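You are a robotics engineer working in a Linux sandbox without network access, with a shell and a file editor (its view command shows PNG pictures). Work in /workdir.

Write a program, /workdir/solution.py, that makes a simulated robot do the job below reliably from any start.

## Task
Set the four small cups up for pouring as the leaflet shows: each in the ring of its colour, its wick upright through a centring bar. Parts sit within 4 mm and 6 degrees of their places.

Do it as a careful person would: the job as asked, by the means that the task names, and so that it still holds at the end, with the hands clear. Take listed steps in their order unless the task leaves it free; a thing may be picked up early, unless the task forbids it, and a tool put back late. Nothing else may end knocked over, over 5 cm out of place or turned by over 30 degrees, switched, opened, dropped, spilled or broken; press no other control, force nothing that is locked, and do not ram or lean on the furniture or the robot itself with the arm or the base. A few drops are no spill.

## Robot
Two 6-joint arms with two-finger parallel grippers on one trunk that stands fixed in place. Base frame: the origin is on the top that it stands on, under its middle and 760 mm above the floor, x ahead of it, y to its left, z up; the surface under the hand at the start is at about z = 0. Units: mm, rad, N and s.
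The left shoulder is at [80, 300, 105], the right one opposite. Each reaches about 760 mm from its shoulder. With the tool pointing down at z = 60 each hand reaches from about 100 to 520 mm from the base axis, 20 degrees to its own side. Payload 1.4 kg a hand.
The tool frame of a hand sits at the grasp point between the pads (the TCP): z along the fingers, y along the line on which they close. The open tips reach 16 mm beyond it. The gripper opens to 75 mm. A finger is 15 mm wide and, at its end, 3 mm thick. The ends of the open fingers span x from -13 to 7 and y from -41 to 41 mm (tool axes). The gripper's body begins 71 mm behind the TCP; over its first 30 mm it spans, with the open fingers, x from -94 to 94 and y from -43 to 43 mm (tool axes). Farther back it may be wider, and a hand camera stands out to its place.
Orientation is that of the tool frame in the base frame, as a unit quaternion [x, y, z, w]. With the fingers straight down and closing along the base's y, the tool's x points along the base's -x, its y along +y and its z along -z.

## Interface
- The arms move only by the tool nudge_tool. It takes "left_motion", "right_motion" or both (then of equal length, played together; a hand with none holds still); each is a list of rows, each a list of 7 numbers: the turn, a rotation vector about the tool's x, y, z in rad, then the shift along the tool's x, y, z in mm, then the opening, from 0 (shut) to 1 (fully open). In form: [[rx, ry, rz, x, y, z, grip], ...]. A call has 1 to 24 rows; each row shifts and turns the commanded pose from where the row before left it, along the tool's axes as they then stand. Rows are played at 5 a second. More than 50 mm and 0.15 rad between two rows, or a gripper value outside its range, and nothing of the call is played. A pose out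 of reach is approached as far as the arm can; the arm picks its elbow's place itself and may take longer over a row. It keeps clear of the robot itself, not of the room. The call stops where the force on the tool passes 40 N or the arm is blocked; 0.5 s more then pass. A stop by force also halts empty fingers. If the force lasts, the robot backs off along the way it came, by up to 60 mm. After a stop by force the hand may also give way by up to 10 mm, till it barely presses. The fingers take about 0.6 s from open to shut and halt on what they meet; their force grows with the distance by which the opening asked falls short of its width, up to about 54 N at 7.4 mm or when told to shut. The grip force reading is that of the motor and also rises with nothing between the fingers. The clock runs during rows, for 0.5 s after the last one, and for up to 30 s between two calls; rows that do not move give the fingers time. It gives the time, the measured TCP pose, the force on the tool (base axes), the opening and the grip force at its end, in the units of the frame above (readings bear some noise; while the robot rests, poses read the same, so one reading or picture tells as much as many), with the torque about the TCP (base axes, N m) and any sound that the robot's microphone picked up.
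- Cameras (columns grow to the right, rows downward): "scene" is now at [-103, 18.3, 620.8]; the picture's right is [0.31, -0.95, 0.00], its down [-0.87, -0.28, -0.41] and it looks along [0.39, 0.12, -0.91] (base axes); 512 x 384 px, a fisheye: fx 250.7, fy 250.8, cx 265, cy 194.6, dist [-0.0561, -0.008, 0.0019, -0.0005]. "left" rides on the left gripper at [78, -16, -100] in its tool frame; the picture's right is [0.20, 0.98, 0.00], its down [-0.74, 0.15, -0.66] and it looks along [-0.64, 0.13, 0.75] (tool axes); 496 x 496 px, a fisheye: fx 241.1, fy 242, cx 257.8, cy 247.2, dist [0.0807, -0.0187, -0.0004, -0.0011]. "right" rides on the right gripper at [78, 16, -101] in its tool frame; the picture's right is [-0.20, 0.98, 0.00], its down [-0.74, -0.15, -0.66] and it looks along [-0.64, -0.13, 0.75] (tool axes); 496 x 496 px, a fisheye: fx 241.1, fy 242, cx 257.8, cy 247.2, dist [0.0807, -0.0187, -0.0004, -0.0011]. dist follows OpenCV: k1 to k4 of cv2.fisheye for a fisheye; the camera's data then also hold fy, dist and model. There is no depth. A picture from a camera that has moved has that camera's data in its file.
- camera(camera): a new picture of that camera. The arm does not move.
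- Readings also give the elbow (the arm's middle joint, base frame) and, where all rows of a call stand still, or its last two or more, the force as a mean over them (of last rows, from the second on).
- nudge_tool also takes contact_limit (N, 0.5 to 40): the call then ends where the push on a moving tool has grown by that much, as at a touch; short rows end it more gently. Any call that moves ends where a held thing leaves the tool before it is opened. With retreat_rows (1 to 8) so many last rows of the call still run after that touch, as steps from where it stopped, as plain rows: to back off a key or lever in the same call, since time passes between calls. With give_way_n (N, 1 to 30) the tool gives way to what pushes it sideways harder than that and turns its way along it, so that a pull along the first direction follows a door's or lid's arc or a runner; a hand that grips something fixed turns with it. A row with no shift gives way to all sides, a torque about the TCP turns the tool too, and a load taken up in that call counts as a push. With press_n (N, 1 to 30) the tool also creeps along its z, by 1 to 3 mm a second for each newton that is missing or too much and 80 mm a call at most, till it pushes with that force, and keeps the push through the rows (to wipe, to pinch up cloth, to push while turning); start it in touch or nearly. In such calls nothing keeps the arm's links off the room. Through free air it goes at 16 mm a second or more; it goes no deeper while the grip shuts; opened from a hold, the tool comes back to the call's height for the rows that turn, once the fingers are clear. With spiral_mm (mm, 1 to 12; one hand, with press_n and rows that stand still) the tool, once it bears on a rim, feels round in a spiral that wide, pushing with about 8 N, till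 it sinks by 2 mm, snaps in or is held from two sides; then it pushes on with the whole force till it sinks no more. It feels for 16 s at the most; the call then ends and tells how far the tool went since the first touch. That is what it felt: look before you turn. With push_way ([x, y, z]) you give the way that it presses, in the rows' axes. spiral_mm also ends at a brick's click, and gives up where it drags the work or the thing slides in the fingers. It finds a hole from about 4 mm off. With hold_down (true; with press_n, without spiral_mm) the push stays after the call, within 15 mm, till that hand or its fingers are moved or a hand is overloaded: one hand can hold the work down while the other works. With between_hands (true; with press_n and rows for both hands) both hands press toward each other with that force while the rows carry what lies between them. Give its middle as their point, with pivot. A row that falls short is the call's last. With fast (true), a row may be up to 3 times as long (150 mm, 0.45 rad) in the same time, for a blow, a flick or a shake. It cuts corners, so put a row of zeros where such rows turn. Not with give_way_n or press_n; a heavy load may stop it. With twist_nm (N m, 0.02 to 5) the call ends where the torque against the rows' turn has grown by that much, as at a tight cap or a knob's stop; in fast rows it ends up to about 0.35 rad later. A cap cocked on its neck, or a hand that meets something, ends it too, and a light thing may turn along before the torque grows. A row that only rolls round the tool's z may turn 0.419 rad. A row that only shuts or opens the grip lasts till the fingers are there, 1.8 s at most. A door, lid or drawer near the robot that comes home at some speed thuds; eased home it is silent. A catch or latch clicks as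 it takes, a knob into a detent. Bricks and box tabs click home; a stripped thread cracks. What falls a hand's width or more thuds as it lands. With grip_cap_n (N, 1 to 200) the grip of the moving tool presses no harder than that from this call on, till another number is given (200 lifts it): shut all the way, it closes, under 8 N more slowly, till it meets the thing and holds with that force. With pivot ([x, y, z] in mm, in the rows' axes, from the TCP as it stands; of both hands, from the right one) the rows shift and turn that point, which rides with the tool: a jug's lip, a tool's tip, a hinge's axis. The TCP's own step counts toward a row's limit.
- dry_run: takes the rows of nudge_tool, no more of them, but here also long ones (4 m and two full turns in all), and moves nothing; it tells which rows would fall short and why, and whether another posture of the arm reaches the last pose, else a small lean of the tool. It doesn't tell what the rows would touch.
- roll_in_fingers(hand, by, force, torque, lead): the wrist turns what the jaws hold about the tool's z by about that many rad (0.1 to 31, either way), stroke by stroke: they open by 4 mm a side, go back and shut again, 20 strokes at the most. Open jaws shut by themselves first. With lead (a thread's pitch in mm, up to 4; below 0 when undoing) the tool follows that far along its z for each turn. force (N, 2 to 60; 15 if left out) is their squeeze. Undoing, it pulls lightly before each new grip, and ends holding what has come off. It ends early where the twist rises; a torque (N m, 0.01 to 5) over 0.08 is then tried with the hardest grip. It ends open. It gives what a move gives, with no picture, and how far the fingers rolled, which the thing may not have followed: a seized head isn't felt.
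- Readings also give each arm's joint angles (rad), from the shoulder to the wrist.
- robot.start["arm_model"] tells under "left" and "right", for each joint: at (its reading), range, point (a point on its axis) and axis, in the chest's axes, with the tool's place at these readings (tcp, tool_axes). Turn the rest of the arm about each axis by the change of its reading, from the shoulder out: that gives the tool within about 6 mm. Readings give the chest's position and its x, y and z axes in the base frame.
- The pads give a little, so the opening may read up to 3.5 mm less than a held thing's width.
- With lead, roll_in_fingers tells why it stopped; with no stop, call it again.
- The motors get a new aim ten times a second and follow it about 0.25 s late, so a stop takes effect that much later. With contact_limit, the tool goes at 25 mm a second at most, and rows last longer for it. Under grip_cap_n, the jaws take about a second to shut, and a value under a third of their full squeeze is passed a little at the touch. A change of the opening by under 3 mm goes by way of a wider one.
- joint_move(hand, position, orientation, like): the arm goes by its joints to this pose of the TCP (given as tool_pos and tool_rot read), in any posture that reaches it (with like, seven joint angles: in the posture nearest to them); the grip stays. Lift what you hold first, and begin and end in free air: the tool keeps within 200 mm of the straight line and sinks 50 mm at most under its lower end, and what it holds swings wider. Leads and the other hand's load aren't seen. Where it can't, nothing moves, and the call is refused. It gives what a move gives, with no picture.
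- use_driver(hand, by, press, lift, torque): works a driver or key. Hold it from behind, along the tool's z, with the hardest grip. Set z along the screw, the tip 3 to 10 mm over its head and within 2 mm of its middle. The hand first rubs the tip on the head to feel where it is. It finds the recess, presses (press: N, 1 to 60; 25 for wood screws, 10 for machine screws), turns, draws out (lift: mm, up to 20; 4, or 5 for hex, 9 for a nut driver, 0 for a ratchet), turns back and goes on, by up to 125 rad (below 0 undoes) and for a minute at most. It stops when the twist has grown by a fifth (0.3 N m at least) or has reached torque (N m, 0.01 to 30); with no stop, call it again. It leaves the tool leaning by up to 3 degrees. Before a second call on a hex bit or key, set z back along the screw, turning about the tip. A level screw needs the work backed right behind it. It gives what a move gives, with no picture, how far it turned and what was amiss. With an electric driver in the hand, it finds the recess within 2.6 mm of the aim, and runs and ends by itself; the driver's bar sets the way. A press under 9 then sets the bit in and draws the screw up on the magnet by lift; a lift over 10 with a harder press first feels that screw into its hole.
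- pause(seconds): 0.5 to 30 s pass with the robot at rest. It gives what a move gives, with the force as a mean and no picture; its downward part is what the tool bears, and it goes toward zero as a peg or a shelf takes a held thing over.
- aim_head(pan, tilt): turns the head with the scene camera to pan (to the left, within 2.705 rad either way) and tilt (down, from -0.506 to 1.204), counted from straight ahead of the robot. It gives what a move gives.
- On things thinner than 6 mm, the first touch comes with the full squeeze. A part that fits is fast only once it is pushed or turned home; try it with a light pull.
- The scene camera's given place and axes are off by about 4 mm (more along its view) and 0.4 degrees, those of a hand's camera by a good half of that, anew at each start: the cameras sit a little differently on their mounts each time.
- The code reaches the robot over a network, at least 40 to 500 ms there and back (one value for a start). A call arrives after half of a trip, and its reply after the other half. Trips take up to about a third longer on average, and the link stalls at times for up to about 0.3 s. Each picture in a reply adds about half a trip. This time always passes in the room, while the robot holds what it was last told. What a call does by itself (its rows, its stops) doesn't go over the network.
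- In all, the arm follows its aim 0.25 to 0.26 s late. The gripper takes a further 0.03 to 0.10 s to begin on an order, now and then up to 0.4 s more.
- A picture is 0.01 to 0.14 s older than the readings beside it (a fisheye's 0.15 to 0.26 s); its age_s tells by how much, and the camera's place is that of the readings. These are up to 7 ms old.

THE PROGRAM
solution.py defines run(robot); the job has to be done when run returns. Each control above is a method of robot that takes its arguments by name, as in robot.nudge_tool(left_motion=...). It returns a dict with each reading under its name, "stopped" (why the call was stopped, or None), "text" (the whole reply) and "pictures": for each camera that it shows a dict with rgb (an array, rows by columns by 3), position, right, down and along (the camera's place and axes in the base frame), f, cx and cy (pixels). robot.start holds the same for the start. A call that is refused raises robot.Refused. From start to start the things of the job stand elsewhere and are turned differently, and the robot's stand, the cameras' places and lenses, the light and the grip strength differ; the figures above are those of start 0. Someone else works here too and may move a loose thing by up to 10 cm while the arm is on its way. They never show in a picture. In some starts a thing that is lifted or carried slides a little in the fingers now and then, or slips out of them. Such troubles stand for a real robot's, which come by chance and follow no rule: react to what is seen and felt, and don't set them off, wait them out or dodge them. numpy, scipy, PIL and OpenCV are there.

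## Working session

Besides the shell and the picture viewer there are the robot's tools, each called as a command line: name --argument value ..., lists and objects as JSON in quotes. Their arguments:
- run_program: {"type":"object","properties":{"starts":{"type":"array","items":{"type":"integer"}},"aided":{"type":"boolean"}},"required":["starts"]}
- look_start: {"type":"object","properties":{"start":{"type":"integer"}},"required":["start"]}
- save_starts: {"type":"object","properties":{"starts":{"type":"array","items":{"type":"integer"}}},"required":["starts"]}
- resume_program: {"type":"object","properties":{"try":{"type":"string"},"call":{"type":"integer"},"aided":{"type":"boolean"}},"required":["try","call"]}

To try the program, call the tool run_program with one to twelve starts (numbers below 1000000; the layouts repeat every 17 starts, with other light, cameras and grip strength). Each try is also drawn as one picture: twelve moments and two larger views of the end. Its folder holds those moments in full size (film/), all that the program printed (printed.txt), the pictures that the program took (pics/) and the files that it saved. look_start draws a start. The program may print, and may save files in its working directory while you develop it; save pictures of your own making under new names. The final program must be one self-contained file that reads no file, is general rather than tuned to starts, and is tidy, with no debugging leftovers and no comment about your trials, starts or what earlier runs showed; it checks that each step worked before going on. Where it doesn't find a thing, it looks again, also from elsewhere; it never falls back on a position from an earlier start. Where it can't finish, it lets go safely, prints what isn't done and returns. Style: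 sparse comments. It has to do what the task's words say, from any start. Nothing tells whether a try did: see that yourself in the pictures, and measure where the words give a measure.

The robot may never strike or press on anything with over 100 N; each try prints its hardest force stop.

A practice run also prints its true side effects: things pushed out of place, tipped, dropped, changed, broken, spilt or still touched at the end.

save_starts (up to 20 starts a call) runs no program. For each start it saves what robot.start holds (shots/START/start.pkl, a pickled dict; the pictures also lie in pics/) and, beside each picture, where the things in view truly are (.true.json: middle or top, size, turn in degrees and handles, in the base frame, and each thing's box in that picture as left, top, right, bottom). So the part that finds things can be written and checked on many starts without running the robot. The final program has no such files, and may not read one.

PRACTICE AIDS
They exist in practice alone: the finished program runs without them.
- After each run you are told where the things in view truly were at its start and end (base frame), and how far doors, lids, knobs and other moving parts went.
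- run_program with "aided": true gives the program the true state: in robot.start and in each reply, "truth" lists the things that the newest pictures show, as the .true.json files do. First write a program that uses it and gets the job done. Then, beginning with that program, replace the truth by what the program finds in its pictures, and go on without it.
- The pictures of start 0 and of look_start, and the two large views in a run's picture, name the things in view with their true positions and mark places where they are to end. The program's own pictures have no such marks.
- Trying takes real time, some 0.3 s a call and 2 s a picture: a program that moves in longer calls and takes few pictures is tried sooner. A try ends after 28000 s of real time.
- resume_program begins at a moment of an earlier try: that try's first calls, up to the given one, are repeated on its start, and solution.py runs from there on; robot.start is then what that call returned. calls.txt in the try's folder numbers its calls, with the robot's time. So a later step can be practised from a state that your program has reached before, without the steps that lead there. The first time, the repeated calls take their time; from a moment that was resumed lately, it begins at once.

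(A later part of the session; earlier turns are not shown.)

```bash
cd /workdir; cat src/a_geom.py src/b_view.py
```

```text
"""Sets four casting cups up for pouring: cups into their rings, then wicks, then centring bars."""
from collections import namedtuple
from contextlib import suppress
from copy import copy
from itertools import product

import cv2
import numpy as np
from scipy.ndimage import gaussian_filter1d
from scipy.optimize import least_squares
from scipy.spatial.transform import Rotation

HANDS = ("left", "right")
SIDE = {"left": 1, "right": -1}
JOINTS = [0, 1, 3, 4, 5, 6]
X, Y, Z = np.eye(3)

# Sizes in mm. The jig's frame lies on its top, with x from the orange ring to the blue one.
RINGS = {"orange": (-1, 1), "blue": (1, 1), "green": (-1, -1), "pink": (1, -1)}
RING_STEP, RING_R, JIG_HALF, JIG_TOP, POCKET, POCKET_R = 47.0, 35.8, 95.0, 28.0, 18.0, 24.6
RIM_R, RIM_Z = 25.0, 1.1
BOARD_HALF, BOARD_TOP = np.array([100.0, 130.0]), 9.0
CUP_H, CUP_FOOT, CUP_MOUTH, CUP_BEAD, CUP_FLOOR = 62.0, 21.0, 29.4, 1.2, 4.0
WICK_H, WICK_R, TAB_R = 85.5, 1.4, 10.0
BAR_L, BAR_W, BAR_H, BOSS_L, BOSS_H, HOLE_R, FUNNEL_R = 37.8, 7.8, 10.7, 23.9, 3.1, 2.5, 5.5


# ---------------------------------------------------------------- geometry

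def unit(v):
    v = np.asarray(v, float)
    return v / (np.linalg.norm(v, axis=-1, keepdims=True) + 1e-12)


def dot(a, b):
    return (a * b).sum(-1)


def pose(rot=(0, 0, 0), pos=(0, 0, 0)):
    """Transforms from rotation vectors and positions; both broadcast."""
    rot, pos = np.broadcast_arrays(np.asarray(rot, float), np.asarray(pos, float))
    T = np.zeros(rot.shape[:-1] + (4, 4))
    T[..., :3, :3] = Rotation.from_rotvec(rot.reshape(-1, 3).copy()).as_matrix().reshape(rot.shape + (3,))
    T[..., :3, 3] = pos
    T[..., 3, 3] = 1
    return T


def shift(pos):
    T = np.zeros(np.shape(pos)[:-1] + (4, 4)) + np.eye(4)
    T[..., :3, 3] = pos
    return T


def turn(axis, degrees):
    return pose(np.radians(degrees)[..., None] * np.asarray(axis, float))


def about(point, T):
    return shift(point) @ T @ shift(-np.asarray(point))


def from_axes(axes, pos):
    u, _, v = np.linalg.svd(np.array(axes, float).T)
    T = shift(pos)
    T[:3, :3] = u @ v
    return T


def inv(T):
    return np.linalg.inv(T)


def rotvec(T):
    return Rotation.from_matrix(T[..., :3, :3]).as_rotvec()


def spin(T, v):
    return np.asarray(v, float) @ np.swapaxes(T[..., :3, :3], -1, -2)


def apply(T, P):
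    P = np.asarray(P, float)
    return spin(T, P) + (T[..., :3, 3] if P.ndim == 1 else T[..., None, :3, 3])


def angle(a, b):
    return np.degrees(np.arccos(np.clip(dot(unit(a), unit(b)), -1, 1)))


def heading(v):
    return np.degrees(np.arctan2(v[..., 1], v[..., 0]))


def align(a, b):
    """The least rotation that takes direction a to direction b."""
    return turn(unit(np.cross(a, b) + 1e-9 * X), angle(a, b))


def gap(P, start, end):
    """Distances of points from a line segment."""
    run = np.subtract(end, start)
    return np.linalg.norm(P - start - np.clip(dot(P - start, run) / dot(run, run), 0, 1)[..., None] * run, axis=-1)


def circle(n):
    a = (np.arange(n) + 0.5) * 2 * np.pi / n
    return np.c_[np.cos(a), np.sin(a), np.zeros(n)]


def grid(*axes):
    return np.stack(np.meshgrid(*axes, indexing="ij"), -1).reshape(-1, len(axes)).astype(float)


def ramp(v, low, high):
    return np.clip((v - low) / (high - low), 0, 1)


def tool_pose(pos, yaw, pitch, roll=0.0):
    """Fingers down, then leaning forward by pitch with the camera behind them."""
    return shift(pos) @ turn(Z, yaw) @ turn(Y, 180 - np.asarray(pitch, float)) @ turn(Z, roll)


class Chain:
    """One arm's kinematics: a vertical joint, three level ones, then the wrist's yaw and roll."""

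    def __init__(self, start, hand):
        model = start["arm_model"][hand]
        chest = from_axes(start["chest axes"], start["chest position"])
        self.limits = np.array(model["range"])[JOINTS]
        self.zero = np.array(model["at"])[JOINTS]
        self.point = apply(chest, np.array(model["point"])[JOINTS])
        self.axis = unit(spin(chest, np.array(model["axis"])[JOINTS]))
        self.tool = chest @ from_axes(model["tool_axes"], model["tcp"])
        level = np.array([0, 0, np.pi / 2, 0, np.pi / 2, 0])
        self.tool, self.point, self.axis = self.links(level)
        self.zero = level
        self.base = self.point[0] * [1, 1, 0]
        self.wrist = np.array([self.point[4, 0], self.point[4, 1], self.point[5, 2]])

    def links(self, q):
        """The tool's pose, and a point and the axis of each joint."""
        steps = pose((np.asarray(q) - self.zero)[..., None] * self.axis)
        steps[..., :3, 3] = self.point - (steps[..., :3, :3] @ self.point[..., None])[..., 0]
        T = np.broadcast_to(np.eye(4), steps.shape[:-3] + (4, 4))
        points, axes = [], []
        for j in range(6):
            points.append(apply(T, self.point[j]))
            axes.append(spin(T, self.axis[j]))
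            T = T @ steps[..., j, :, :]
        return T @ self.tool, np.stack(points, -2), np.stack(axes, -2)

    def forward(self, q):
        return self.links(q)[0]

    def inverse(self, T):
        """Joint angles for tool poses, elbow up; NaN where a pose is out of reach."""
        T = T @ inv(self.tool)
        wrist = apply(T, self.wrist) - self.base
        yaw = np.arctan2(wrist[..., 1], wrist[..., 0])
        local = pose(-yaw[..., None] * Z) @ T
        ahead = local[..., :3, 0]
        pitch = np.arctan2(-ahead[..., 2], ahead[..., 0])
        pitch = np.where(pitch < -np.pi / 2, pitch + 2 * np.pi, pitch)
        swing = np.arcsin(np.clip(ahead[..., 1], -1, 1))
        rest = pose(-swing[..., None] * Z) @ pose(-pitch[..., None] * Y) @ local
        roll = np.arctan2(rest[..., 2, 1], rest[..., 1, 1])
        flat = [complex(p[0] - self.base[0], p[2]) for p in (*self.point[1:4], self.wrist)]
        upper, fore, hand = np.diff(flat)
        goal = np.hypot(wrist[..., 0], wrist[..., 1]) + 1j * wrist[..., 2] - flat[0] - hand * np.exp(-1j * pitch)
        cos = (abs(goal) ** 2 + abs(upper) ** 2 - abs(fore) ** 2) / (2 * abs(goal) * abs(upper))
        lift = np.angle(goal) + np.arccos(np.where(abs(cos) < 0.9999, cos, np.nan))
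        lean = np.angle(upper) - lift
        bend = np.angle(fore) - np.angle(goal - abs(upper) * np.exp(1j * lift))
        sense = np.sign(self.axis[range(6), [2, 1, 1, 1, 2, 0]])
        q = np.stack([yaw, lean, bend - lean, pitch - bend, swing, roll], -1)
        return self.zero + sense * ((q + np.pi) % (2 * np.pi) - np.pi)

    def margin(self, q):
        return np.nan_to_num(np.minimum(q - self.limits[:, 0], self.limits[:, 1] - q).min(-1), nan=-1.0)
# The hand cameras' mounts; by joint, the lead that a command needs over friction, bare and under load,
# and the share of that lead by which the drive gives.
MOUNTS = {"left": pose([-0.5991, -0.4881, 1.3039], [78.2, -16.2, -100.3]),
          "right": pose([-0.5147, -0.6330, 1.6901], [78.2, 16.2, -100.3])}
LEAD = np.array([[9, 4, 2, 24, 16, 17], [0, 25, 26, 15, 15, 0]]) / 1000
GIVE = np.array([-0.33, -0.04, -0.02, -0.05, -0.16, -0.1])
FULL = 75.0

# What the robot keeps apart: balls on the left hand (tool frame, with radii), and rods for the mast and its foot.
BALLS = np.array([[5, 42, 10, 4], [-13, 33, -24, 27], [-78, 49, -64, 20], [3, 64, -61, 6], [-84, 22, -91, 22]])
BALLS = np.vstack([BALLS, BALLS * [1, -1, 1, 1], [[-44, 0, -110, 36], [-42, 0, -174, 36], [83, -20, -116, 17]]])
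MAST = [((36, 0, 0), (-195, 0, 600), 22), ((0, 0, 0), (0, 0, 23), 54)]
CAUTION = 10


def box(low, high, step):
    """Points on the faces of a box."""
    P = grid(*[np.linspace(a, b, int(np.ceil((b - a) / step)) + 1) for a, b in zip(low, high)])
    return P[((P == low) | (P == high)).any(1)]


def hand_parts(hand, width):
    """Convex parts of a hand in its tool frame: two fingers, body, wrist and camera."""
    levels = np.array([16, 11, 6, 0, -7, -14, -22, -30, -38, -46, -54, -62.0])
    backs = np.interp(-levels, [-16, -6, 36, 62], [-3, -13, -47, -92])
    thick = np.interp(-levels, [-16, 14, 55], [3, 7, 24])
    finger = np.vstack([box((b, width / 2, z), (7, width / 2 + t, z), 9) for z, b, t in zip(levels, backs, thick)])
    wrist = np.vstack([circle(16) * 36 + [-44, 0, z] for z in range(-110, -230, -16)])
    camera = box((64, -31, -128), (96, -1, -94), 11) * [1, SIDE[hand], 1]
    return [finger, finger * [1, -1, 1], box((-94, -45, -101), (10, 45, -68), 14), wrist, camera]


# ---------------------------------------------------------------- pictures

class View:
    """A fisheye picture, its camera's pose, its colour maps and the pixels that nothing known hides."""

    def __init__(self, picture, T):
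        self.T = T
        self.holes = []
        self.focal = np.array([picture["f"], picture["fy"]])
        self.middle = np.array([picture["cx"], picture["cy"]])
        self.lens = np.r_[picture["dist"][::-1], 1]
        self.rgb = cv2.GaussianBlur(picture["rgb"].astype(np.float32), (0, 0), 0.5)
        light = self.rgb.mean(-1)
        self.open = cv2.erode(np.float32(cv2.blur(light, (9, 9)) > 6), np.ones((15, 15)))
        red, green, blue = cv2.split(self.rgb / (3 * light[..., None] + 30))
        a, b = red - green, green - blue
        around = cv2.medianBlur(np.uint8(light), 9).astype(np.float32)
        pale = ramp(-np.hypot(a, b), -0.07, -0.035)
        white = pale * ramp(light / (np.percentile(light[self.open > 0], 70) + 1), 0.35, 0.65)
        self.maps = {
            "green": ramp(b - a, 0.12, 0.22) * ramp(-a, 0, 0.04) * ramp(a + b, 0, 0.04),
            "orange": ramp(b, 0.125, 0.19) * ramp(a, -0.02, 0.02),
            "pink": ramp(a - b, 0.035, 0.08) * ramp(-b, -0.01, 0.015) * ramp(a, 0, 0.03) * ramp(-a, -0.26, -0.21),
            "blue": ramp(-a, 0.075, 0.13) * ramp(-b, 0, 0.03) * ramp(b - a, 0.01, 0.04),
            "pale": pale,
            "white": np.float32(white),
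            "slate": ramp(-a - b, -0.04, 0.03),
            "wood": 16 * b,
            "wood spots": 16 * (b - cv2.blur(b, (25, 25))) * (a > 0) * (b > 0.06),
            "thin": 6 * white * np.abs(light - around) / (around + 20),
            "shade": -2 * np.log(light + 15),
        }

    @property
    def eye(self):
        return self.T[:3, 3]

    def project(self, P):
        c = (P - self.eye) @ self.T[:3, :3]
        r = np.hypot(c[..., 0], c[..., 1]) + 1e-9
        t = np.arctan2(r, c[..., 2])
        t *= np.polyval(self.lens, np.minimum(t * t, 2))
        return self.middle + self.focal * c[..., :2] * (t / r)[..., None]

    def rays(self, uv):
        d = (uv - self.middle) / self.focal
        r = t = np.linalg.norm(d, axis=-1, keepdims=True) + 1e-9
        for _ in range(8):
            t = r / np.polyval(self.lens, t * t)
        return spin(self.T, np.concatenate([d * np.sin(t) / r, np.cos(t)], -1))

    def on_level(self, uv, z):
        rays = self.rays(uv)
        return self.eye + rays * ((z - self.eye[2]) / np.minimum(rays[..., 2], -0.02))[..., None]

    def sample(self, image, uv):
        image = self.maps[image] if isinstance(image, str) else image
        n = uv.size // 2
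        table = np.resize(np.float32(uv), (n // 1024 + 1, 1024, 2))
        values = cv2.remap(image, table, None, cv2.INTER_LINEAR)
        return values.reshape((-1,) + image.shape[2:])[:n].reshape(uv.shape[:-1] + image.shape[2:])

    def probe(self, image, P):
        """An image's values at points in the room, and whether the points are in sight."""
        uv = self.project(P)
        return self.sample(image, uv), self.sample(self.open, uv) * ~self.buried(P)

    def buried(self, P):
        """Whether points lie so deep in a round hole that its rim hides them."""
        hidden = np.zeros(P.shape[:-1], bool)
        for middle, radius in self.holes:
            depth = middle[2] - P[..., 2:]
            crossing = P + (self.eye - P) * depth / (self.eye[2] - P[..., 2:])
            hidden |= ((depth[..., 0] > 0) & (np.linalg.norm((P - middle)[..., :2], axis=-1) < radius + 0.5)
                       & (np.linalg.norm(crossing - middle, axis=-1) > radius - 1.5))
        return hidden

    def seen_from(self, T):
        view = copy(self)
        view.T = T
        return view

    def narrowed(self, share):
        """This view as if the room were widened along y, so that what is pressed to that share looks whole."""
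        T = self.T.copy()
        T[1] *= [share, share, share, 1 / share]
        return self.seen_from(T)

    def without(self, parts, margin=2):
        """This view with the outlines of convex parts blanked."""
        view = copy(self)
        view.open = self.open.copy()
        for P in parts:
            P = P[(P - self.eye) @ self.T[:3, 2] > 5]
            if len(P) > 2:
                outline = cv2.convexHull(np.int32(np.round(self.project(P))))
                cv2.fillConvexPoly(view.open, outline, 0)
                cv2.polylines(view.open, [outline], True, 0, 2 * margin)
        return view


def ridge(middle, left, right):
    """How far a colour stands out from both of its neighbours, as a share of their brightness."""
    return np.sqrt(np.maximum(dot(middle - left, middle - right), 0)) / ((left + right).mean(-1) / 2 + 25)


def find_edges(view, P, along, out, cue, reach):
    """For points on a model's edges: the picture's matching edge point, the normal and a weight."""
    uv = view.project(P)
    tangent = unit(view.project(P + 0.1 * along) - uv)
    normal = tangent[:, ::-1] * [1, -1]
    normal *= np.where(dot(view.project(P + 0.1 * out) - uv, normal) < 0, -1, 1)[:, None]
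    steps = np.arange(-reach - 5, reach + 5.1, 0.5)
    line = uv[:, None] + steps[:, None] * normal[:, None]
    rgb = sum(view.sample(view.rgb, line + k * tangent[:, None]) for k in (-1, 0, 1)) / 3
    if cue == "ridge":
        half = np.clip(WICK_R * view.focal[0] / np.linalg.norm(P - view.eye, axis=1).mean(), 0.5, 3)
        rgb = gaussian_filter1d(rgb, half, axis=1)
        gap = int(2 * half + 3.5)
        response = strength = ridge(rgb, np.roll(rgb, gap, 1), np.roll(rgb, -gap, 1))
    else:
        response = np.linalg.norm(gaussian_filter1d(rgb, 1.3, axis=1, order=1), axis=-1)
        strength = 5 * response / (rgb.mean((1, 2))[:, None] + 25)
    strength = strength / (strength + 0.08)
    if cue in view.maps:
        value = view.sample(cue, line)
        strength = strength * ramp(np.roll(value, 4, 1) - np.roll(value, -4, 1), 0.03, 0.35)
    before, after = np.roll(response, 1, 1), np.roll(response, -1, 1)
    clear = view.sample(view.open, line) > 0.9
    strength = strength * (response >= before) * (response > after) * (np.abs(steps) <= reach) * clear
    pick = np.arange(len(P)), np.argmax(strength * np.exp(-(steps / reach) ** 2), 1)
    fine = 0.25 * (before - after)[pick] / np.minimum((before + after - 2 * response)[pick], -1e-6)
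    seen = clear[:, len(steps) // 2]
    return uv + normal * (steps[pick[1]] + np.clip(fine, -0.3, 0.3))[:, None], normal, strength[pick] * seen, seen


Fit = namedtuple("Fit", "T support seen information")


def fit_edges(sights, T, slack, pivot=None, reaches=(6, 4, 3, 2, 2)):
    """Fits a pose to edges in pictures.

    sights lists (thing, its pose in the fitted frame, view); slack is T's spread in mm and in degrees about pivot.
    """
    pivot = apply(T, sights[0][0].middle) if pivot is None else pivot
    scale = np.r_[slack[:3], np.radians(slack[3:])]

    def moved(x):
        return about(pivot, pose((x * scale)[..., 3:], (x * scale)[..., :3])) @ T

    x = np.zeros(6)
    for reach in reaches:
        matches = []
        for thing, seat, view in sights:
            now = moved(x) @ seat
            for P, along, out, cue, weight in thing.edges(apply(inv(now), view.eye)):
                bare = ~view.buried(apply(now, P))
                if bare.any():
                    along, out = (spin(now, np.broadcast_to(v, P.shape)[bare]) for v in (along, out))
                    uv, normal, *rates = find_edges(view, apply(now, P[bare]), along, out, cue, reach)
                    weights = weight * np.linalg.norm(np.cross(along, unit(apply(now, P[bare]) - view.eye)), axis=1)
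                    matches.append((view, apply(seat, P[bare]), uv, normal, weights * np.array([*rates, bare[bare]])))
        if not matches:
            return Fit(T, 0.0, 0.0, np.zeros((6, 6)))
        strength, seen, weights = np.hstack([match[-1] for match in matches])
        for _ in range(3):
            tries = moved(x + np.vstack([np.zeros(6), 1e-3 * np.eye(6)]))
            errors = np.hstack([dot(view.project(apply(tries, P)) - uv, normal) for view, P, uv, normal, _ in matches])
            J = (errors[1:] - errors[0]) / 1e-3
            trust = strength / (1 + (errors[0] / (0.5 * reach)) ** 2) ** 2 / (0.35 * reach) ** 2
            information = (J * trust) @ J.T + np.eye(6)
            x = x - np.linalg.solve(information, (J * trust) @ errors[0] + x)
    support = (strength * np.exp(-errors[0] ** 2)).sum() / (seen.sum() + 1e-6)
    return Fit(moved(x), support, seen.sum() / weights.sum(), information / np.outer(scale, scale))


def fit_one(thing, views, T, slack, **options):
    return fit_edges([(thing, np.eye(4), view) for view in views], T, slack, **options)


def climb(thing, views, T, spread, rng, settle=lambda T: T, keep=120, rounds=9):
    """Improves the most promising of many poses by random steps; returns them best first, with scores."""
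    def rate(T):
        return sum(thing.score(view, T) for view in views) / len(views) + thing.likelihood(T)

    T = T[np.argsort(-rate(T))[:keep]]
    for k in range(rounds):
        x = rng.normal(size=(len(T), 24, 6)) * (rng.random((len(T), 24, 6)) < 0.6) * spread * 0.78 ** k
        x[:, 0] = 0
        tries = settle(about(apply(T, thing.middle)[:, None], pose(np.radians(x[..., 3:]), x[..., :3])) @ T[:, None])
        scores = rate(tries.reshape(-1, 4, 4)).reshape(len(T), -1)
        T, scores = tries[np.arange(len(T)), scores.argmax(1)], scores.max(1)
    order = np.argsort(-scores)
    return T[order], scores[order]


def propose(thing, view, near, radius, rng, settle, count):
    """Resting poses that put some point of a thing on pixels that look like it."""
    weight = np.clip(view.maps[thing.seed] - 0.25, 0, 0.5) * view.open
    uv = np.argwhere(weight > 0)[:, ::-1]
    close = np.linalg.norm(view.on_level(uv, thing.middle[2])[:, :2] - near[:2], axis=1) < radius + 60
    if not close.any():
        return np.zeros((0, 4, 4))
    chance = np.float64(weight[weight > 0][close])
    uv = rng.choice(uv[close], count, p=chance / chance.sum())
    T = turn(Z, rng.uniform(0, 360, count)) @ rng.choice(thing.rests, count)
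    spots = rng.choice(thing.spots, count)[:, None]
    for _ in range(3):
        P = apply(T, spots)[:, 0]
        T[:, :3, 3] += view.on_level(uv, P[:, 2]) - P
        T = settle(T)
    return T[np.linalg.norm(apply(T, thing.middle)[:, :2] - near[:2], axis=1) < radius]
```

```bash
cd /workdir; cat src/c_things.py src/e_room.py
```

```text
# ---------------------------------------------------------------- things

def grasps_at(point, pitches, contact, price):
    """Tool poses in a thing's frame that put a point of the tool on a point of the thing, and their prices."""
    return tool_pose(point, 0, pitches) @ shift(-np.asarray(contact, float)), np.full(len(pitches), price)


def joined(*tables):
    return tuple(map(np.concatenate, zip(*tables)))


class Thing:
    """A model: middle, hull, resting poses, a coarse score in a picture and edges for a fine fit.

    A loose thing also has:
    turns that leave it the same, and lookalikes that nearly do;
    grasps with prices, skews that closing jaws take up, openings before and after a grip, and the grip's force;
    shifts from which fits of it in the fingers begin;
    its place in a ring, the height to hover over that, and the number and slant of the views that show it there;
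    stays, which are ways to let go of it elsewhere, each with how it then lies, and the berth that they need.
    """
    rests = np.eye(4)[None]
    turns = turn(Z, np.arange(0, 360, 15))
    spread = np.array([4, 4, 0, 8, 8, 10])
    lookalikes, skews, shifts = (), [(np.eye(4), 0)], np.zeros((1, 3))
    sides, slant, berth = 1, 42, 36
    T, sure, vague, ring, tries = None, False, False, None, ()

    @property
    def centre(self):
        return apply(self.T, self.middle)

    @property
    def outline(self):
        return apply(self.T, self.hull)

    def squared(self, T):
        """The pose of a leaning round thing, turned about its own axis until its y is level."""
        return T @ turn(Z, heading(T[2, :2])) if T[2, 2] < 0.995 and len(self.turns) > 2 else T

    def likelihood(self, T):
        up = T[..., 2, None, :3]
        return -0.06 * ramp(angle(up, self.rests[:, 2, :3]).min(-1), 0, 10)

    def doubt(self, view, T):
        """What speaks against a find, besides its score and its edges."""
        return 0


def facing(T, view):
    """Round things turned about their own z so that x points toward the camera, and the camera in that frame."""
    eye = ((view.eye - T[:, :3, 3])[:, None] @ T[:, :3, :3])[:, 0]
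    return T @ turn(Z, heading(eye)), np.c_[np.hypot(eye[:, 0], eye[:, 1]), np.zeros(len(eye)), eye[:, 2]]


class Jig(Thing):
    name, seed, middle, spread = "jig", "green", np.zeros(3), np.array([6, 6, 0, 0, 0, 5])
    rings = {colour: RING_STEP * np.array([*corner, 0]) for colour, corner in RINGS.items()}
    hull = box((-JIG_HALF, -JIG_HALF, -JIG_TOP), (JIG_HALF, JIG_HALF, 0), 64)
    spots = rings["green"] + circle(24) * (RING_R - 4)

    def score(self, view, T):
        found = [view.probe(colour, apply(T, at + circle(12) * (RING_R - 4))) for colour, at in self.rings.items()]
        (inner, seen), (outer, also) = (view.probe("shade", apply(T, np.vstack([at + circle(10) * r for at in self.rings.values()])))
                                        for r in (POCKET_R - 3, POCKET_R + 5))
        pockets = (np.tanh(inner - outer) * seen * also).mean(-1)
        return 0.6 * np.mean([(value * seen).mean(-1) for value, seen in found], 0) + 0.5 * pockets

    def edges(self, eye):
        out, sides = circle(40), np.repeat([X, -X, Y, -Y], 12, 0)
        border = (JIG_HALF - 0.4) * (sides + np.cross(Z, sides) * np.tile(np.linspace(-0.85, 0.85, 12), 4)[:, None])
        groups = [(border - 0.4 * Z, np.cross(Z, sides), sides, None, 0.4)]
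        for colour, at in self.rings.items():
            groups += [(at + out * RING_R, np.cross(Z, out), out if colour in ("orange", "green") else -out, "wood", 1.0),
                       (at + out * RIM_R - RIM_Z * Z, np.cross(Z, out), out, "shade", 0.3)]
        return groups


class Board(Thing):
    name, seed, middle, spread = "board", "slate", np.zeros(3), np.array([15, 15, 0, 0, 0, 8])
    hull = box((*-BOARD_HALF, -BOARD_TOP), (*BOARD_HALF, 0), 70)
    spots = grid(np.linspace(-0.8, 0.8, 5), np.linspace(-0.8, 0.8, 5), [0]) * [*BOARD_HALF, 0]
    out = np.repeat([X, -X, Y, -Y], 14, 0)
    border = (out + np.cross(Z, out) * np.tile(np.linspace(-0.92, 0.92, 14), 4)[:, None]) * [*BOARD_HALF, 0]

    def score(self, view, T):
        inner, seen = view.probe("slate", apply(T, np.vstack([self.border[::2] - 7 * self.out[::2], self.spots])))
        outer, also = view.probe("slate", apply(T, self.border[::2] + 9 * self.out[::2]))
        return ((1.5 * inner - 0.5) * seen).mean(-1) - 0.7 * (outer * also).mean(-1)

    def edges(self, eye):
        return [(self.border, np.cross(Z, self.out), self.out, "slate", 1.0)]


class Cup(Thing):
    middle = CUP_H / 2 * Z
    taper = (CUP_MOUTH - CUP_FOOT) / CUP_H
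    rests = turn(Y, [0, 0, 83, 83, 83, 180, 17, 57])
    hull = np.vstack([circle(20) * r + h * Z for r, h in
                      np.linspace((CUP_FOOT + 0.4, 0), (CUP_MOUTH + 0.4, CUP_H), 4)])
    spots = hull[20:60]
    bead = np.stack([np.roll(circle(24), k, 0) * r + h * Z for k in (0, 1) for r in (CUP_MOUTH - 1, CUP_MOUTH + 1)
                     for h in (CUP_H - 2, CUP_H)], 1)
    grasps, prices = joined(*[grasps_at(height * Z, np.arange(-180, 180, 7.5), [-3, 0, 0], price)
                              for height, price in ((47, 0), (36, 0.4), (22, 1.5))],
                            grasps_at(40 * Z, np.arange(-75, 76, 7.5), [1, 0, 9], 2.5))
    opening, parting, force = FULL, FULL, 2.5
    place, hover = -POCKET * Z, POCKET + 12
    stays = [(R, R) for R in (np.eye(4), *turn(Z, np.arange(0, 360, 45)) @ turn(Y, 83))]
    least_score, least_support, least_merit = 0.25, 0.44, 0.5

    def __init__(self, colour):
        self.colour = self.seed = colour
        self.name = colour + " cup"

    def doubt(self, view, T):
        return 0.25 * ramp(angle(T[:3, 2], Z), 10, 40)

    def wall(self, degrees, height):
        out = spin(turn(Z, degrees), X)
        return out * (CUP_FOOT + self.taper * height)[..., None] + height[..., None] * Z, unit(out - self.taper * Z)

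    def score(self, view, T):
        T, eye = facing(T, view)
        P, normal = self.wall(*grid([-70, -42, -14, 14, 42, 70], [5, 21, 38, 54]).T)
        tint, seen = view.probe(self.colour, apply(T, P))
        wall = np.maximum(dot(unit(eye[:, None] - P), normal), 0) * (tint - 0.45) * seen
        above = eye[:, 2, None, None] > CUP_H / 2
        P = np.vstack([circle(8), circle(3) * 0.4]) * np.where(above, CUP_MOUTH - 4, CUP_FOOT - 4) + above * CUP_H * Z
        pale, seen = view.probe("pale", apply(T, P))
        end = np.abs(unit(eye[:, None] - P)[..., 2]) * (pale - 0.6) * seen
        return 2.5 * wall.mean(-1) + end.mean(-1) * np.where(above[:, 0, 0], 0.9, 0.5)

    def edges(self, eye):
        out = circle(44)
        along = np.cross(Z, out)
        limit = (CUP_FOOT + self.taper * eye[2]) / (np.hypot(*eye[:2]) + 1e-6)
        front = out @ unit(eye * [1, 1, 0]) > limit + 0.08
        back = out @ unit(eye * [1, 1, 0]) < limit - 0.08
        bead = out * CUP_MOUTH + (CUP_H - CUP_BEAD) * Z
        side = unit(np.cross(eye - bead, along))
        side *= np.sign(dot(side, out * np.sign(eye[2] - CUP_H) - front[:, None] * Z))[:, None]
        rim, foot = bead + CUP_BEAD * side, out * CUP_FOOT
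        groups = [(rim[front], along[front], -side[front], self.colour, 1.0),
                  (foot[front], along[front], -Z, self.colour, 0.7)]
        if eye[2] > CUP_H:
            groups.append((rim[~front], along[~front], side[~front], None, 1.0))
        if eye[2] < 0:
            groups.append((foot[back], along[back], out[back], None, 0.7))
        if abs(limit) < 0.8:
            P, normal = self.wall(*grid(heading(eye) + np.degrees(np.arccos(limit)) * np.array([-1, 1]),
                                        np.linspace(4, 50, 9)).T)
            groups.append((P, unit(Z + self.taper * normal), normal, self.colour, 1.0))
        return groups


class Wick(Thing):
    name, seed, middle = "wick", "thin", WICK_H / 2 * Z
    rests = turn(Y, [0, 0, 0, 95.7])
    spots = np.linspace(10, WICK_H, 20)[:, None] * Z
    hull = np.vstack([circle(12) * TAB_R, *[circle(3) * WICK_R + P for P in spots[::-2]]])
    grasps, prices = joined(grasps_at(73 * Z, np.arange(-30, 61, 5), [2, 0, 8], 0),
                            grasps_at(80 * Z, np.arange(-60, 61, 7.5), [2, 0, 11], 1),
                            grasps_at(28 * Z, np.r_[-80:-34:5, 35:81:5], [2, 0, 12.8], 1))
    opening, parting, force = 24, 20, 12
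    sides, slant, berth = 2, 62, 12
    place, hover = (CUP_FLOOR - POCKET) * Z, CUP_H + 8
    stays = [(np.eye(4), np.eye(4))]
    least_score, least_support, least_merit = 0.45, 0.45, 0.92

    def stripes(self, view, T, heights):
        """The colours on the stem and to both sides of it, and whether the stem is in sight."""
        T, eye = facing(T, view)
        gap = (WICK_R + 2.2 * np.linalg.norm(eye, axis=1) / view.focal[0])[:, None, None] * Y
        found = [view.probe(view.rgb, apply(T, heights[:, None] * Z + k * gap)) for k in (0, -1, 1)]
        return [rgb for rgb, _ in found], found[0][1]

    def tab(self, view, T):
        """How well the tab stands out all round."""
        inner, seen = view.probe(view.rgb, apply(T, circle(8) * (TAB_R - 3)))
        outer = view.probe(view.rgb, apply(T, circle(8) * (TAB_R + 3)))[0]
        return np.sort(np.tanh(np.linalg.norm(inner - outer, axis=-1) / (outer.mean(-1) + 25) / 0.2) * seen)[:, :6].mean(-1)

    def doubt(self, view, T):
        (_, left, right), _ = self.stripes(view, T[None], self.spots[:, 2])
        uneven = np.median(np.linalg.norm(left - right, axis=-1) / ((left + right).mean(-1) / 2 + 25))
        stem, tab = (view.probe("white", apply(T, P))[0].mean() for P in (self.spots, circle(10) * (TAB_R - 4)))
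        return 0.5 * (1 - stem) + 0.3 * (1 - tab * ramp(self.tab(view, T[None])[0], 0.35, 0.75) + ramp(uneven, 0.15, 0.4)
                                         + ramp(angle(T[:3, 2], Z), 5, 12) + ramp(np.linalg.norm(T[:3, 3] - view.eye), 330, 500))

    def score(self, view, T):
        colours, seen = self.stripes(view, T, np.r_[np.linspace(12, WICK_H - 2, 12), WICK_H + 5, WICK_H + 9])
        line = (np.tanh(ridge(*colours) / 0.16) - 0.15) * seen
        return 0.8 * line[:, :12].mean(-1) - 0.15 * line[:, 12:].mean(-1) + 0.35 * self.tab(view, facing(T, view)[0])

    def edges(self, eye):
        across, out = unit(np.cross(eye, Z)), circle(24)
        return [(np.linspace(14, WICK_H - 3, 24)[:, None] * Z, Z, across, "ridge", 1.0),
                (WICK_H * Z[None] - unit(eye * [1, 1, 0]) * WICK_R / 2, across, Z, None, 3.0),
                (out * TAB_R + 0.3 * Z, np.cross(Z, out), out, None, 0.6)]


class Stub(Wick):
    """The end of a wick that stands out over its bar."""

    def edges(self, eye):
        stem, tip, _ = super().edges(eye)
        return [(np.linspace(WICK_H - 16, WICK_H - 3, 12)[:, None] * Z, *stem[1:]), tip]


class Bar(Thing):
    name, seed, middle = "bar", "wood spots", np.array([0, 0, 6.0])
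    rests = turn(X, [0, 0, 0, 0, 90, 180])
    spots = grid(np.linspace(-34, 34, 18), [-3, 3], [7])
    profile = np.array([[-BAR_L, 0, BAR_H], [BAR_L, 0, BAR_H], [BAR_L, 0, BOSS_H], [BOSS_L, 0, BOSS_H],
                        [BOSS_L, 0, 0], [-BOSS_L, 0, 0], [-BOSS_L, 0, BOSS_H], [-BAR_L, 0, BOSS_H]])
    hull = np.vstack([grid(np.linspace(-BAR_L, BAR_L, 9), [-BAR_W, BAR_W], [BOSS_H, BAR_H]),
                      grid(np.linspace(-BOSS_L, BOSS_L, 7), [-BAR_W, BAR_W], [0])])
    turns, lookalikes = turn(Z, [0, 180]), about(middle, turn(X, [90, 180, 270]))
    grasps, prices = joined(*[grasps_at([5 + 8.5 * np.tan(np.radians(pitch)) + aside, 0, 2], [pitch],
                                        [7 if pitch >= 0 else 5.5, 0, 16 if pitch >= 0 else 18], abs(aside) / 12)
                              for pitch in np.arange(-10, 46, 5) for aside in (0, -14, 12, -28, 20)])
    edgewise = joined(*[grasps_at([aside - 3, 0, 1], np.arange(0, 41, 8), [7, 0, 16], 0.5 + abs(aside) / 12)
                        for aside in (0, -12, 18)])
    grasps, prices = joined((grasps, prices), *[(shift(6 * Z) @ R @ G, price) for R, (G, price) in zip(
        turn(X, -90) @ turns, [edgewise] * 2)])
    opening, parting, force = 32, 25, 15
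    skews = [(np.eye(4), 0)] + [pair for k in (-1, 1) for pair in (
        (turn(Z, 15 * k), 1.5), (shift(5 * k * Y), 1.5), (about(12 * Z, turn(X, 12 * k)), 4))]
    shifts = grid([-2, 0, 2], [0], [-3, 0])
    place, hover = (CUP_H - POCKET - BOSS_H) * Z, WICK_H + CUP_FLOOR + BOSS_H - CUP_H + 9
    stays = [(R @ turn(X, tip), R) for R in turn(Z, np.arange(0, 360, 30)) for tip in (0, 33)]
    least_score, least_support, least_merit = 0.5, 0.42, 0.9

    def doubt(self, view, T):
        return 0.3 * ramp(angle(T[:3, 2], Z), 70, 180) + 0.3 * ramp(np.linalg.norm(T[:3, 3] - view.eye), 330, 500)

    def score(self, view, T):
        eye = unit(((view.eye - apply(T, self.middle))[:, None] @ T[:, :3, :3]))
        across = unit(np.cross(eye, X))
        blur = 1.6 * np.linalg.norm(view.eye - T[:, :3, 3], axis=1)[:, None, None] / view.focal[0] + 0.5
        half = (np.abs(across) @ [0, BAR_W, 4.8])[..., None]
        axis = np.linspace(-32, 32, 8)[:, None] * X + 6.3 * Z
        ends = np.array([[-1], [1]]) * X
        stretch = blur / np.maximum(np.linalg.norm(eye[..., 1:], axis=-1, keepdims=True), 0.3) + 3 * np.abs(eye[..., :1])
        steps = []
        for P, out, gap in ((axis + across * half, across, blur), (axis - across * half, -across, blur),
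                            (ends * BAR_L + 7 * Z, ends, stretch)):
            inner, seen = view.probe("wood", apply(T, P - gap * out))
            outer, also = view.probe("wood", apply(T, P + gap * out))
            steps.append((np.tanh(2 * (inner - outer)) * seen * also).mean(-1))
        face = np.where(eye[..., 2:] > 0, BAR_H, 0) * Z
        shade, seen = view.probe("shade", apply(T, face + np.array([0, -10, 10])[:, None] * X))
        hole = np.tanh(shade[:, 0] - shade[:, 1:].max(-1)) * seen.min(-1) * ramp(np.abs(eye[:, 0, 2]), 0.1, 0.4)
        return 0.2 * (steps[0] + steps[1]) + 0.2 * np.minimum(steps[0], steps[1]) + 0.25 * steps[2] + 0.3 * hole

    def edges(self, eye):
        corners = self.profile
        runs = np.roll(corners, -1, 0) - corners
        normals = unit(np.cross(runs, Y))
        lines = [(corner + k * BAR_W * Y, run, normal, k * Y)
                 for corner, run, normal in zip(corners, runs, normals) for k in (-1, 1)]
        lines += [(corners[i] - BAR_W * Y, 2 * BAR_W * Y, normals[i], normals[i - 1]) for i in (0, 1, 2, 4, 5, 7)]
        rows = []
        for start, run, first, second in lines:
            count = int(np.ceil(np.linalg.norm(run) / 3.5))
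            rows += [(start + run * (i + 0.5) / count, unit(run), first, second) for i in range(count)]
        P, along, first, second = np.swapaxes(rows, 0, 1)
        sight = unit(eye - P)
        way = np.abs(P + np.arange(2, 20, 2)[:, None, None] * sight - BAR_H * Z)
        sunk = (P + np.arange(2, 20, 2)[:, None, None] * sight)[..., 2] < BAR_H
        hidden = (sunk & (way[..., 1] < BAR_W) & (way[..., 0] < BAR_L)
                  & (way[..., 2] < np.where(way[..., 0] < BOSS_L, BAR_H, BAR_H - BOSS_H))).any(0)
        one, two = dot(sight, first), dot(sight, second)
        outline = (one * two < 0) & ~hidden
        crease = (np.minimum(one, two) > 0.2) & ~hidden
        out = circle(14)
        groups = [(P[outline], along[outline], (first + second)[outline], cue, weight) for cue, weight in (("wood", 0.3), (None, 0.7))]
        groups.append((P[crease], along[crease], first[crease], None, 0.3))
        if abs(unit(eye - self.middle)[2]) > 0.25:
            hole, near = out * HOLE_R + BAR_H * Z if eye[2] > 0 else out * FUNNEL_R, out @ unit(eye * [1, 1, 0]) > -0.1
            groups += [(hole[~near], np.cross(Z, out[~near]), out[~near], "shade", 0.8),
                       (hole[near], np.cross(Z, out[near]), -out[near], "wood", 0.8)]
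        return groups


class Fingers(Thing):
    """The outer edges and ends of the open fingers, by which a camera's place on its hand is found."""
    middle = np.zeros(3)
    edge = np.linspace([8.4, 38.6, 13], [8.4, 43.2, -12], 12)
    end = np.array([[5.6, 39.0, 16]])

    def edges(self, eye):
        along = unit(self.edge[-1] - self.edge[0])
        return [group for k in (1, -1) for group in (
            (self.edge * [1, k, 1], along * [1, k, 1], k * Y, "shade", 1.0),
            (self.end * [1, k, 1], Y, Z, "shade", 4.0))]
# ---------------------------------------------------------------- height maps

CELL, CORNER, CELLS = 2.0, np.array([-200.0, -950.0]), np.array([500, 950])


def lookup(heights, P):
    i = np.clip(((P[..., :2] - CORNER) / CELL + 0.5).astype(int), 0, CELLS - 1)
    return heights[i[..., 0], i[..., 1]]


def raster(parts, floor):
    """A height map of convex parts, each painted over the earlier ones at the height of its top."""
    heights = np.full(CELLS, floor, np.float32)
    for P in parts:
        outline = cv2.convexHull(np.int32(np.round((P[:, 1::-1] - CORNER[::-1]) / CELL * 16)))
        cv2.fillConvexPoly(heights, outline, float(P[:, 2].max()), shift=4)
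    return heights


def disc(radius):
    return cv2.getStructuringElement(cv2.MORPH_ELLIPSE, (2 * radius + 1,) * 2)


def clutter_in(view, known):
    """How high unknown things may rise. The table is what no sharp edge in the view cuts off from a known thing."""
    view = view.without([thing.outline for thing in known], 4)
    smooth = np.log(cv2.medianBlur(cv2.morphologyEx(view.rgb, cv2.MORPH_CLOSE, disc(1)), 5) + 15)
    slope = np.hypot(*(np.linalg.norm(cv2.Sobel(smooth, -1, k, 1 - k), axis=-1) for k in (0, 1))) / 8
    edges = cv2.dilate(np.uint8((slope > 0.06) & (view.open > 0)), disc(5))
    regions = cv2.connectedComponents(1 - edges, connectivity=4)[1]
    u, v = np.int32(np.clip(view.project(np.array([thing.centre for thing in known])), 0, np.array(edges.shape[::-1]) - 1)).T
    odd = 1 - cv2.dilate(np.uint8(np.isin(regions, regions[v, u]) & (regions > 0)), disc(6))
    odd = np.float32(cv2.morphologyEx(odd, cv2.MORPH_OPEN, disc(2)))
    P = grid(*[CORNER[k] + CELL * np.arange(0, CELLS[k], 2) for k in (0, 1)], [0])
    inside = [view.probe(odd, P + z * Z)[0] > 0.5 for z in range(0, 300, 15)]
    heights = 15 * np.cumprod(inside, 0).sum(0).reshape(CELLS // 2)
    return cv2.dilate(np.float32(heights).repeat(2, 0).repeat(2, 1), disc(3))


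def way_up(T):
    """The direction nearest to straight up in which the fingers slide off what is between them."""
    return unit(Z - T[..., 2, 1, None] * T[..., :3, 1])


class Room:
    """What a hand has to keep clear of."""

    def __init__(self, parts, floor, clutter):
        heights = raster(sorted(parts, key=lambda P: P[:, 2].max()), floor)
        self.low = floor + BOARD_TOP + 3
        self.near, self.wide, self.far = (cv2.dilate(heights, disc(radius)) for radius in (1, 3, 8))
        self.clutter = clutter

    def intrusion(self, P):
        return (lookup(self.clutter, P) > np.maximum(P[..., 2], 0)).mean(-1)

    def rate(self, arm, tools, opening, hover, slant):
        """Costs of tool poses: infinite out of reach, in collision or with the jaws slanted by more than slant."""
        flat = tools.reshape(-1, 4, 4)
        costs = np.full(len(flat), np.inf)
        fit = np.flatnonzero((flat[:, 2, 2] < -0.25) & (np.abs(flat[:, 2, 1]) < np.sin(np.radians(slant))))
        if len(fit):
            q, margin = arm.solve(flat[fit])
            margin = np.minimum(margin, arm.solve(shift(hover * way_up(flat[fit])) @ flat[fit])[1])
            fit, q, margin = fit[margin > 0], q[margin > 0], margin[margin > 0]
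        parts = hand_parts(arm.hand, opening)
        fingers, hand = np.vstack(parts[:2]), np.vstack(parts[2:])
        for first in range(0, len(fit), 1000):
            some = slice(first, first + 1000)
            T = flat[fit[some]]
            P, Q = apply(T, fingers), apply(T, hand)
            gap = np.minimum((P[..., 2] - lookup(self.near, P)).min(1), (Q[..., 2] - lookup(self.wide, Q)).min(1) - 7)
            P = np.hstack([P, Q])
            beside = lookup(self.far, P)
            reach = np.linalg.norm((T[:, :3, 3] - arm.chain.base)[:, :2], axis=1)
            cost = (np.minimum(40 * (ramp(beside - P[..., 2], -12, 0) * (beside > self.low)).mean(1), 2.5)
                    + 30 * self.intrusion(P) + 2 * ramp(-gap, -1, 2)
                    + 1.5 * (ramp(-margin[some], -0.12, 0) + ramp(reach, 500, 600))
                    + (angle(T[:, :3, 2], -Z) / 42) ** 3 + 3 * np.abs(T[:, 2, 1]) + 0.25 * np.abs(q[some, 5]))
            costs[fit[some]] = np.where(gap > -2.5, cost, np.inf)
        return costs.reshape(tools.shape[:-2])
```

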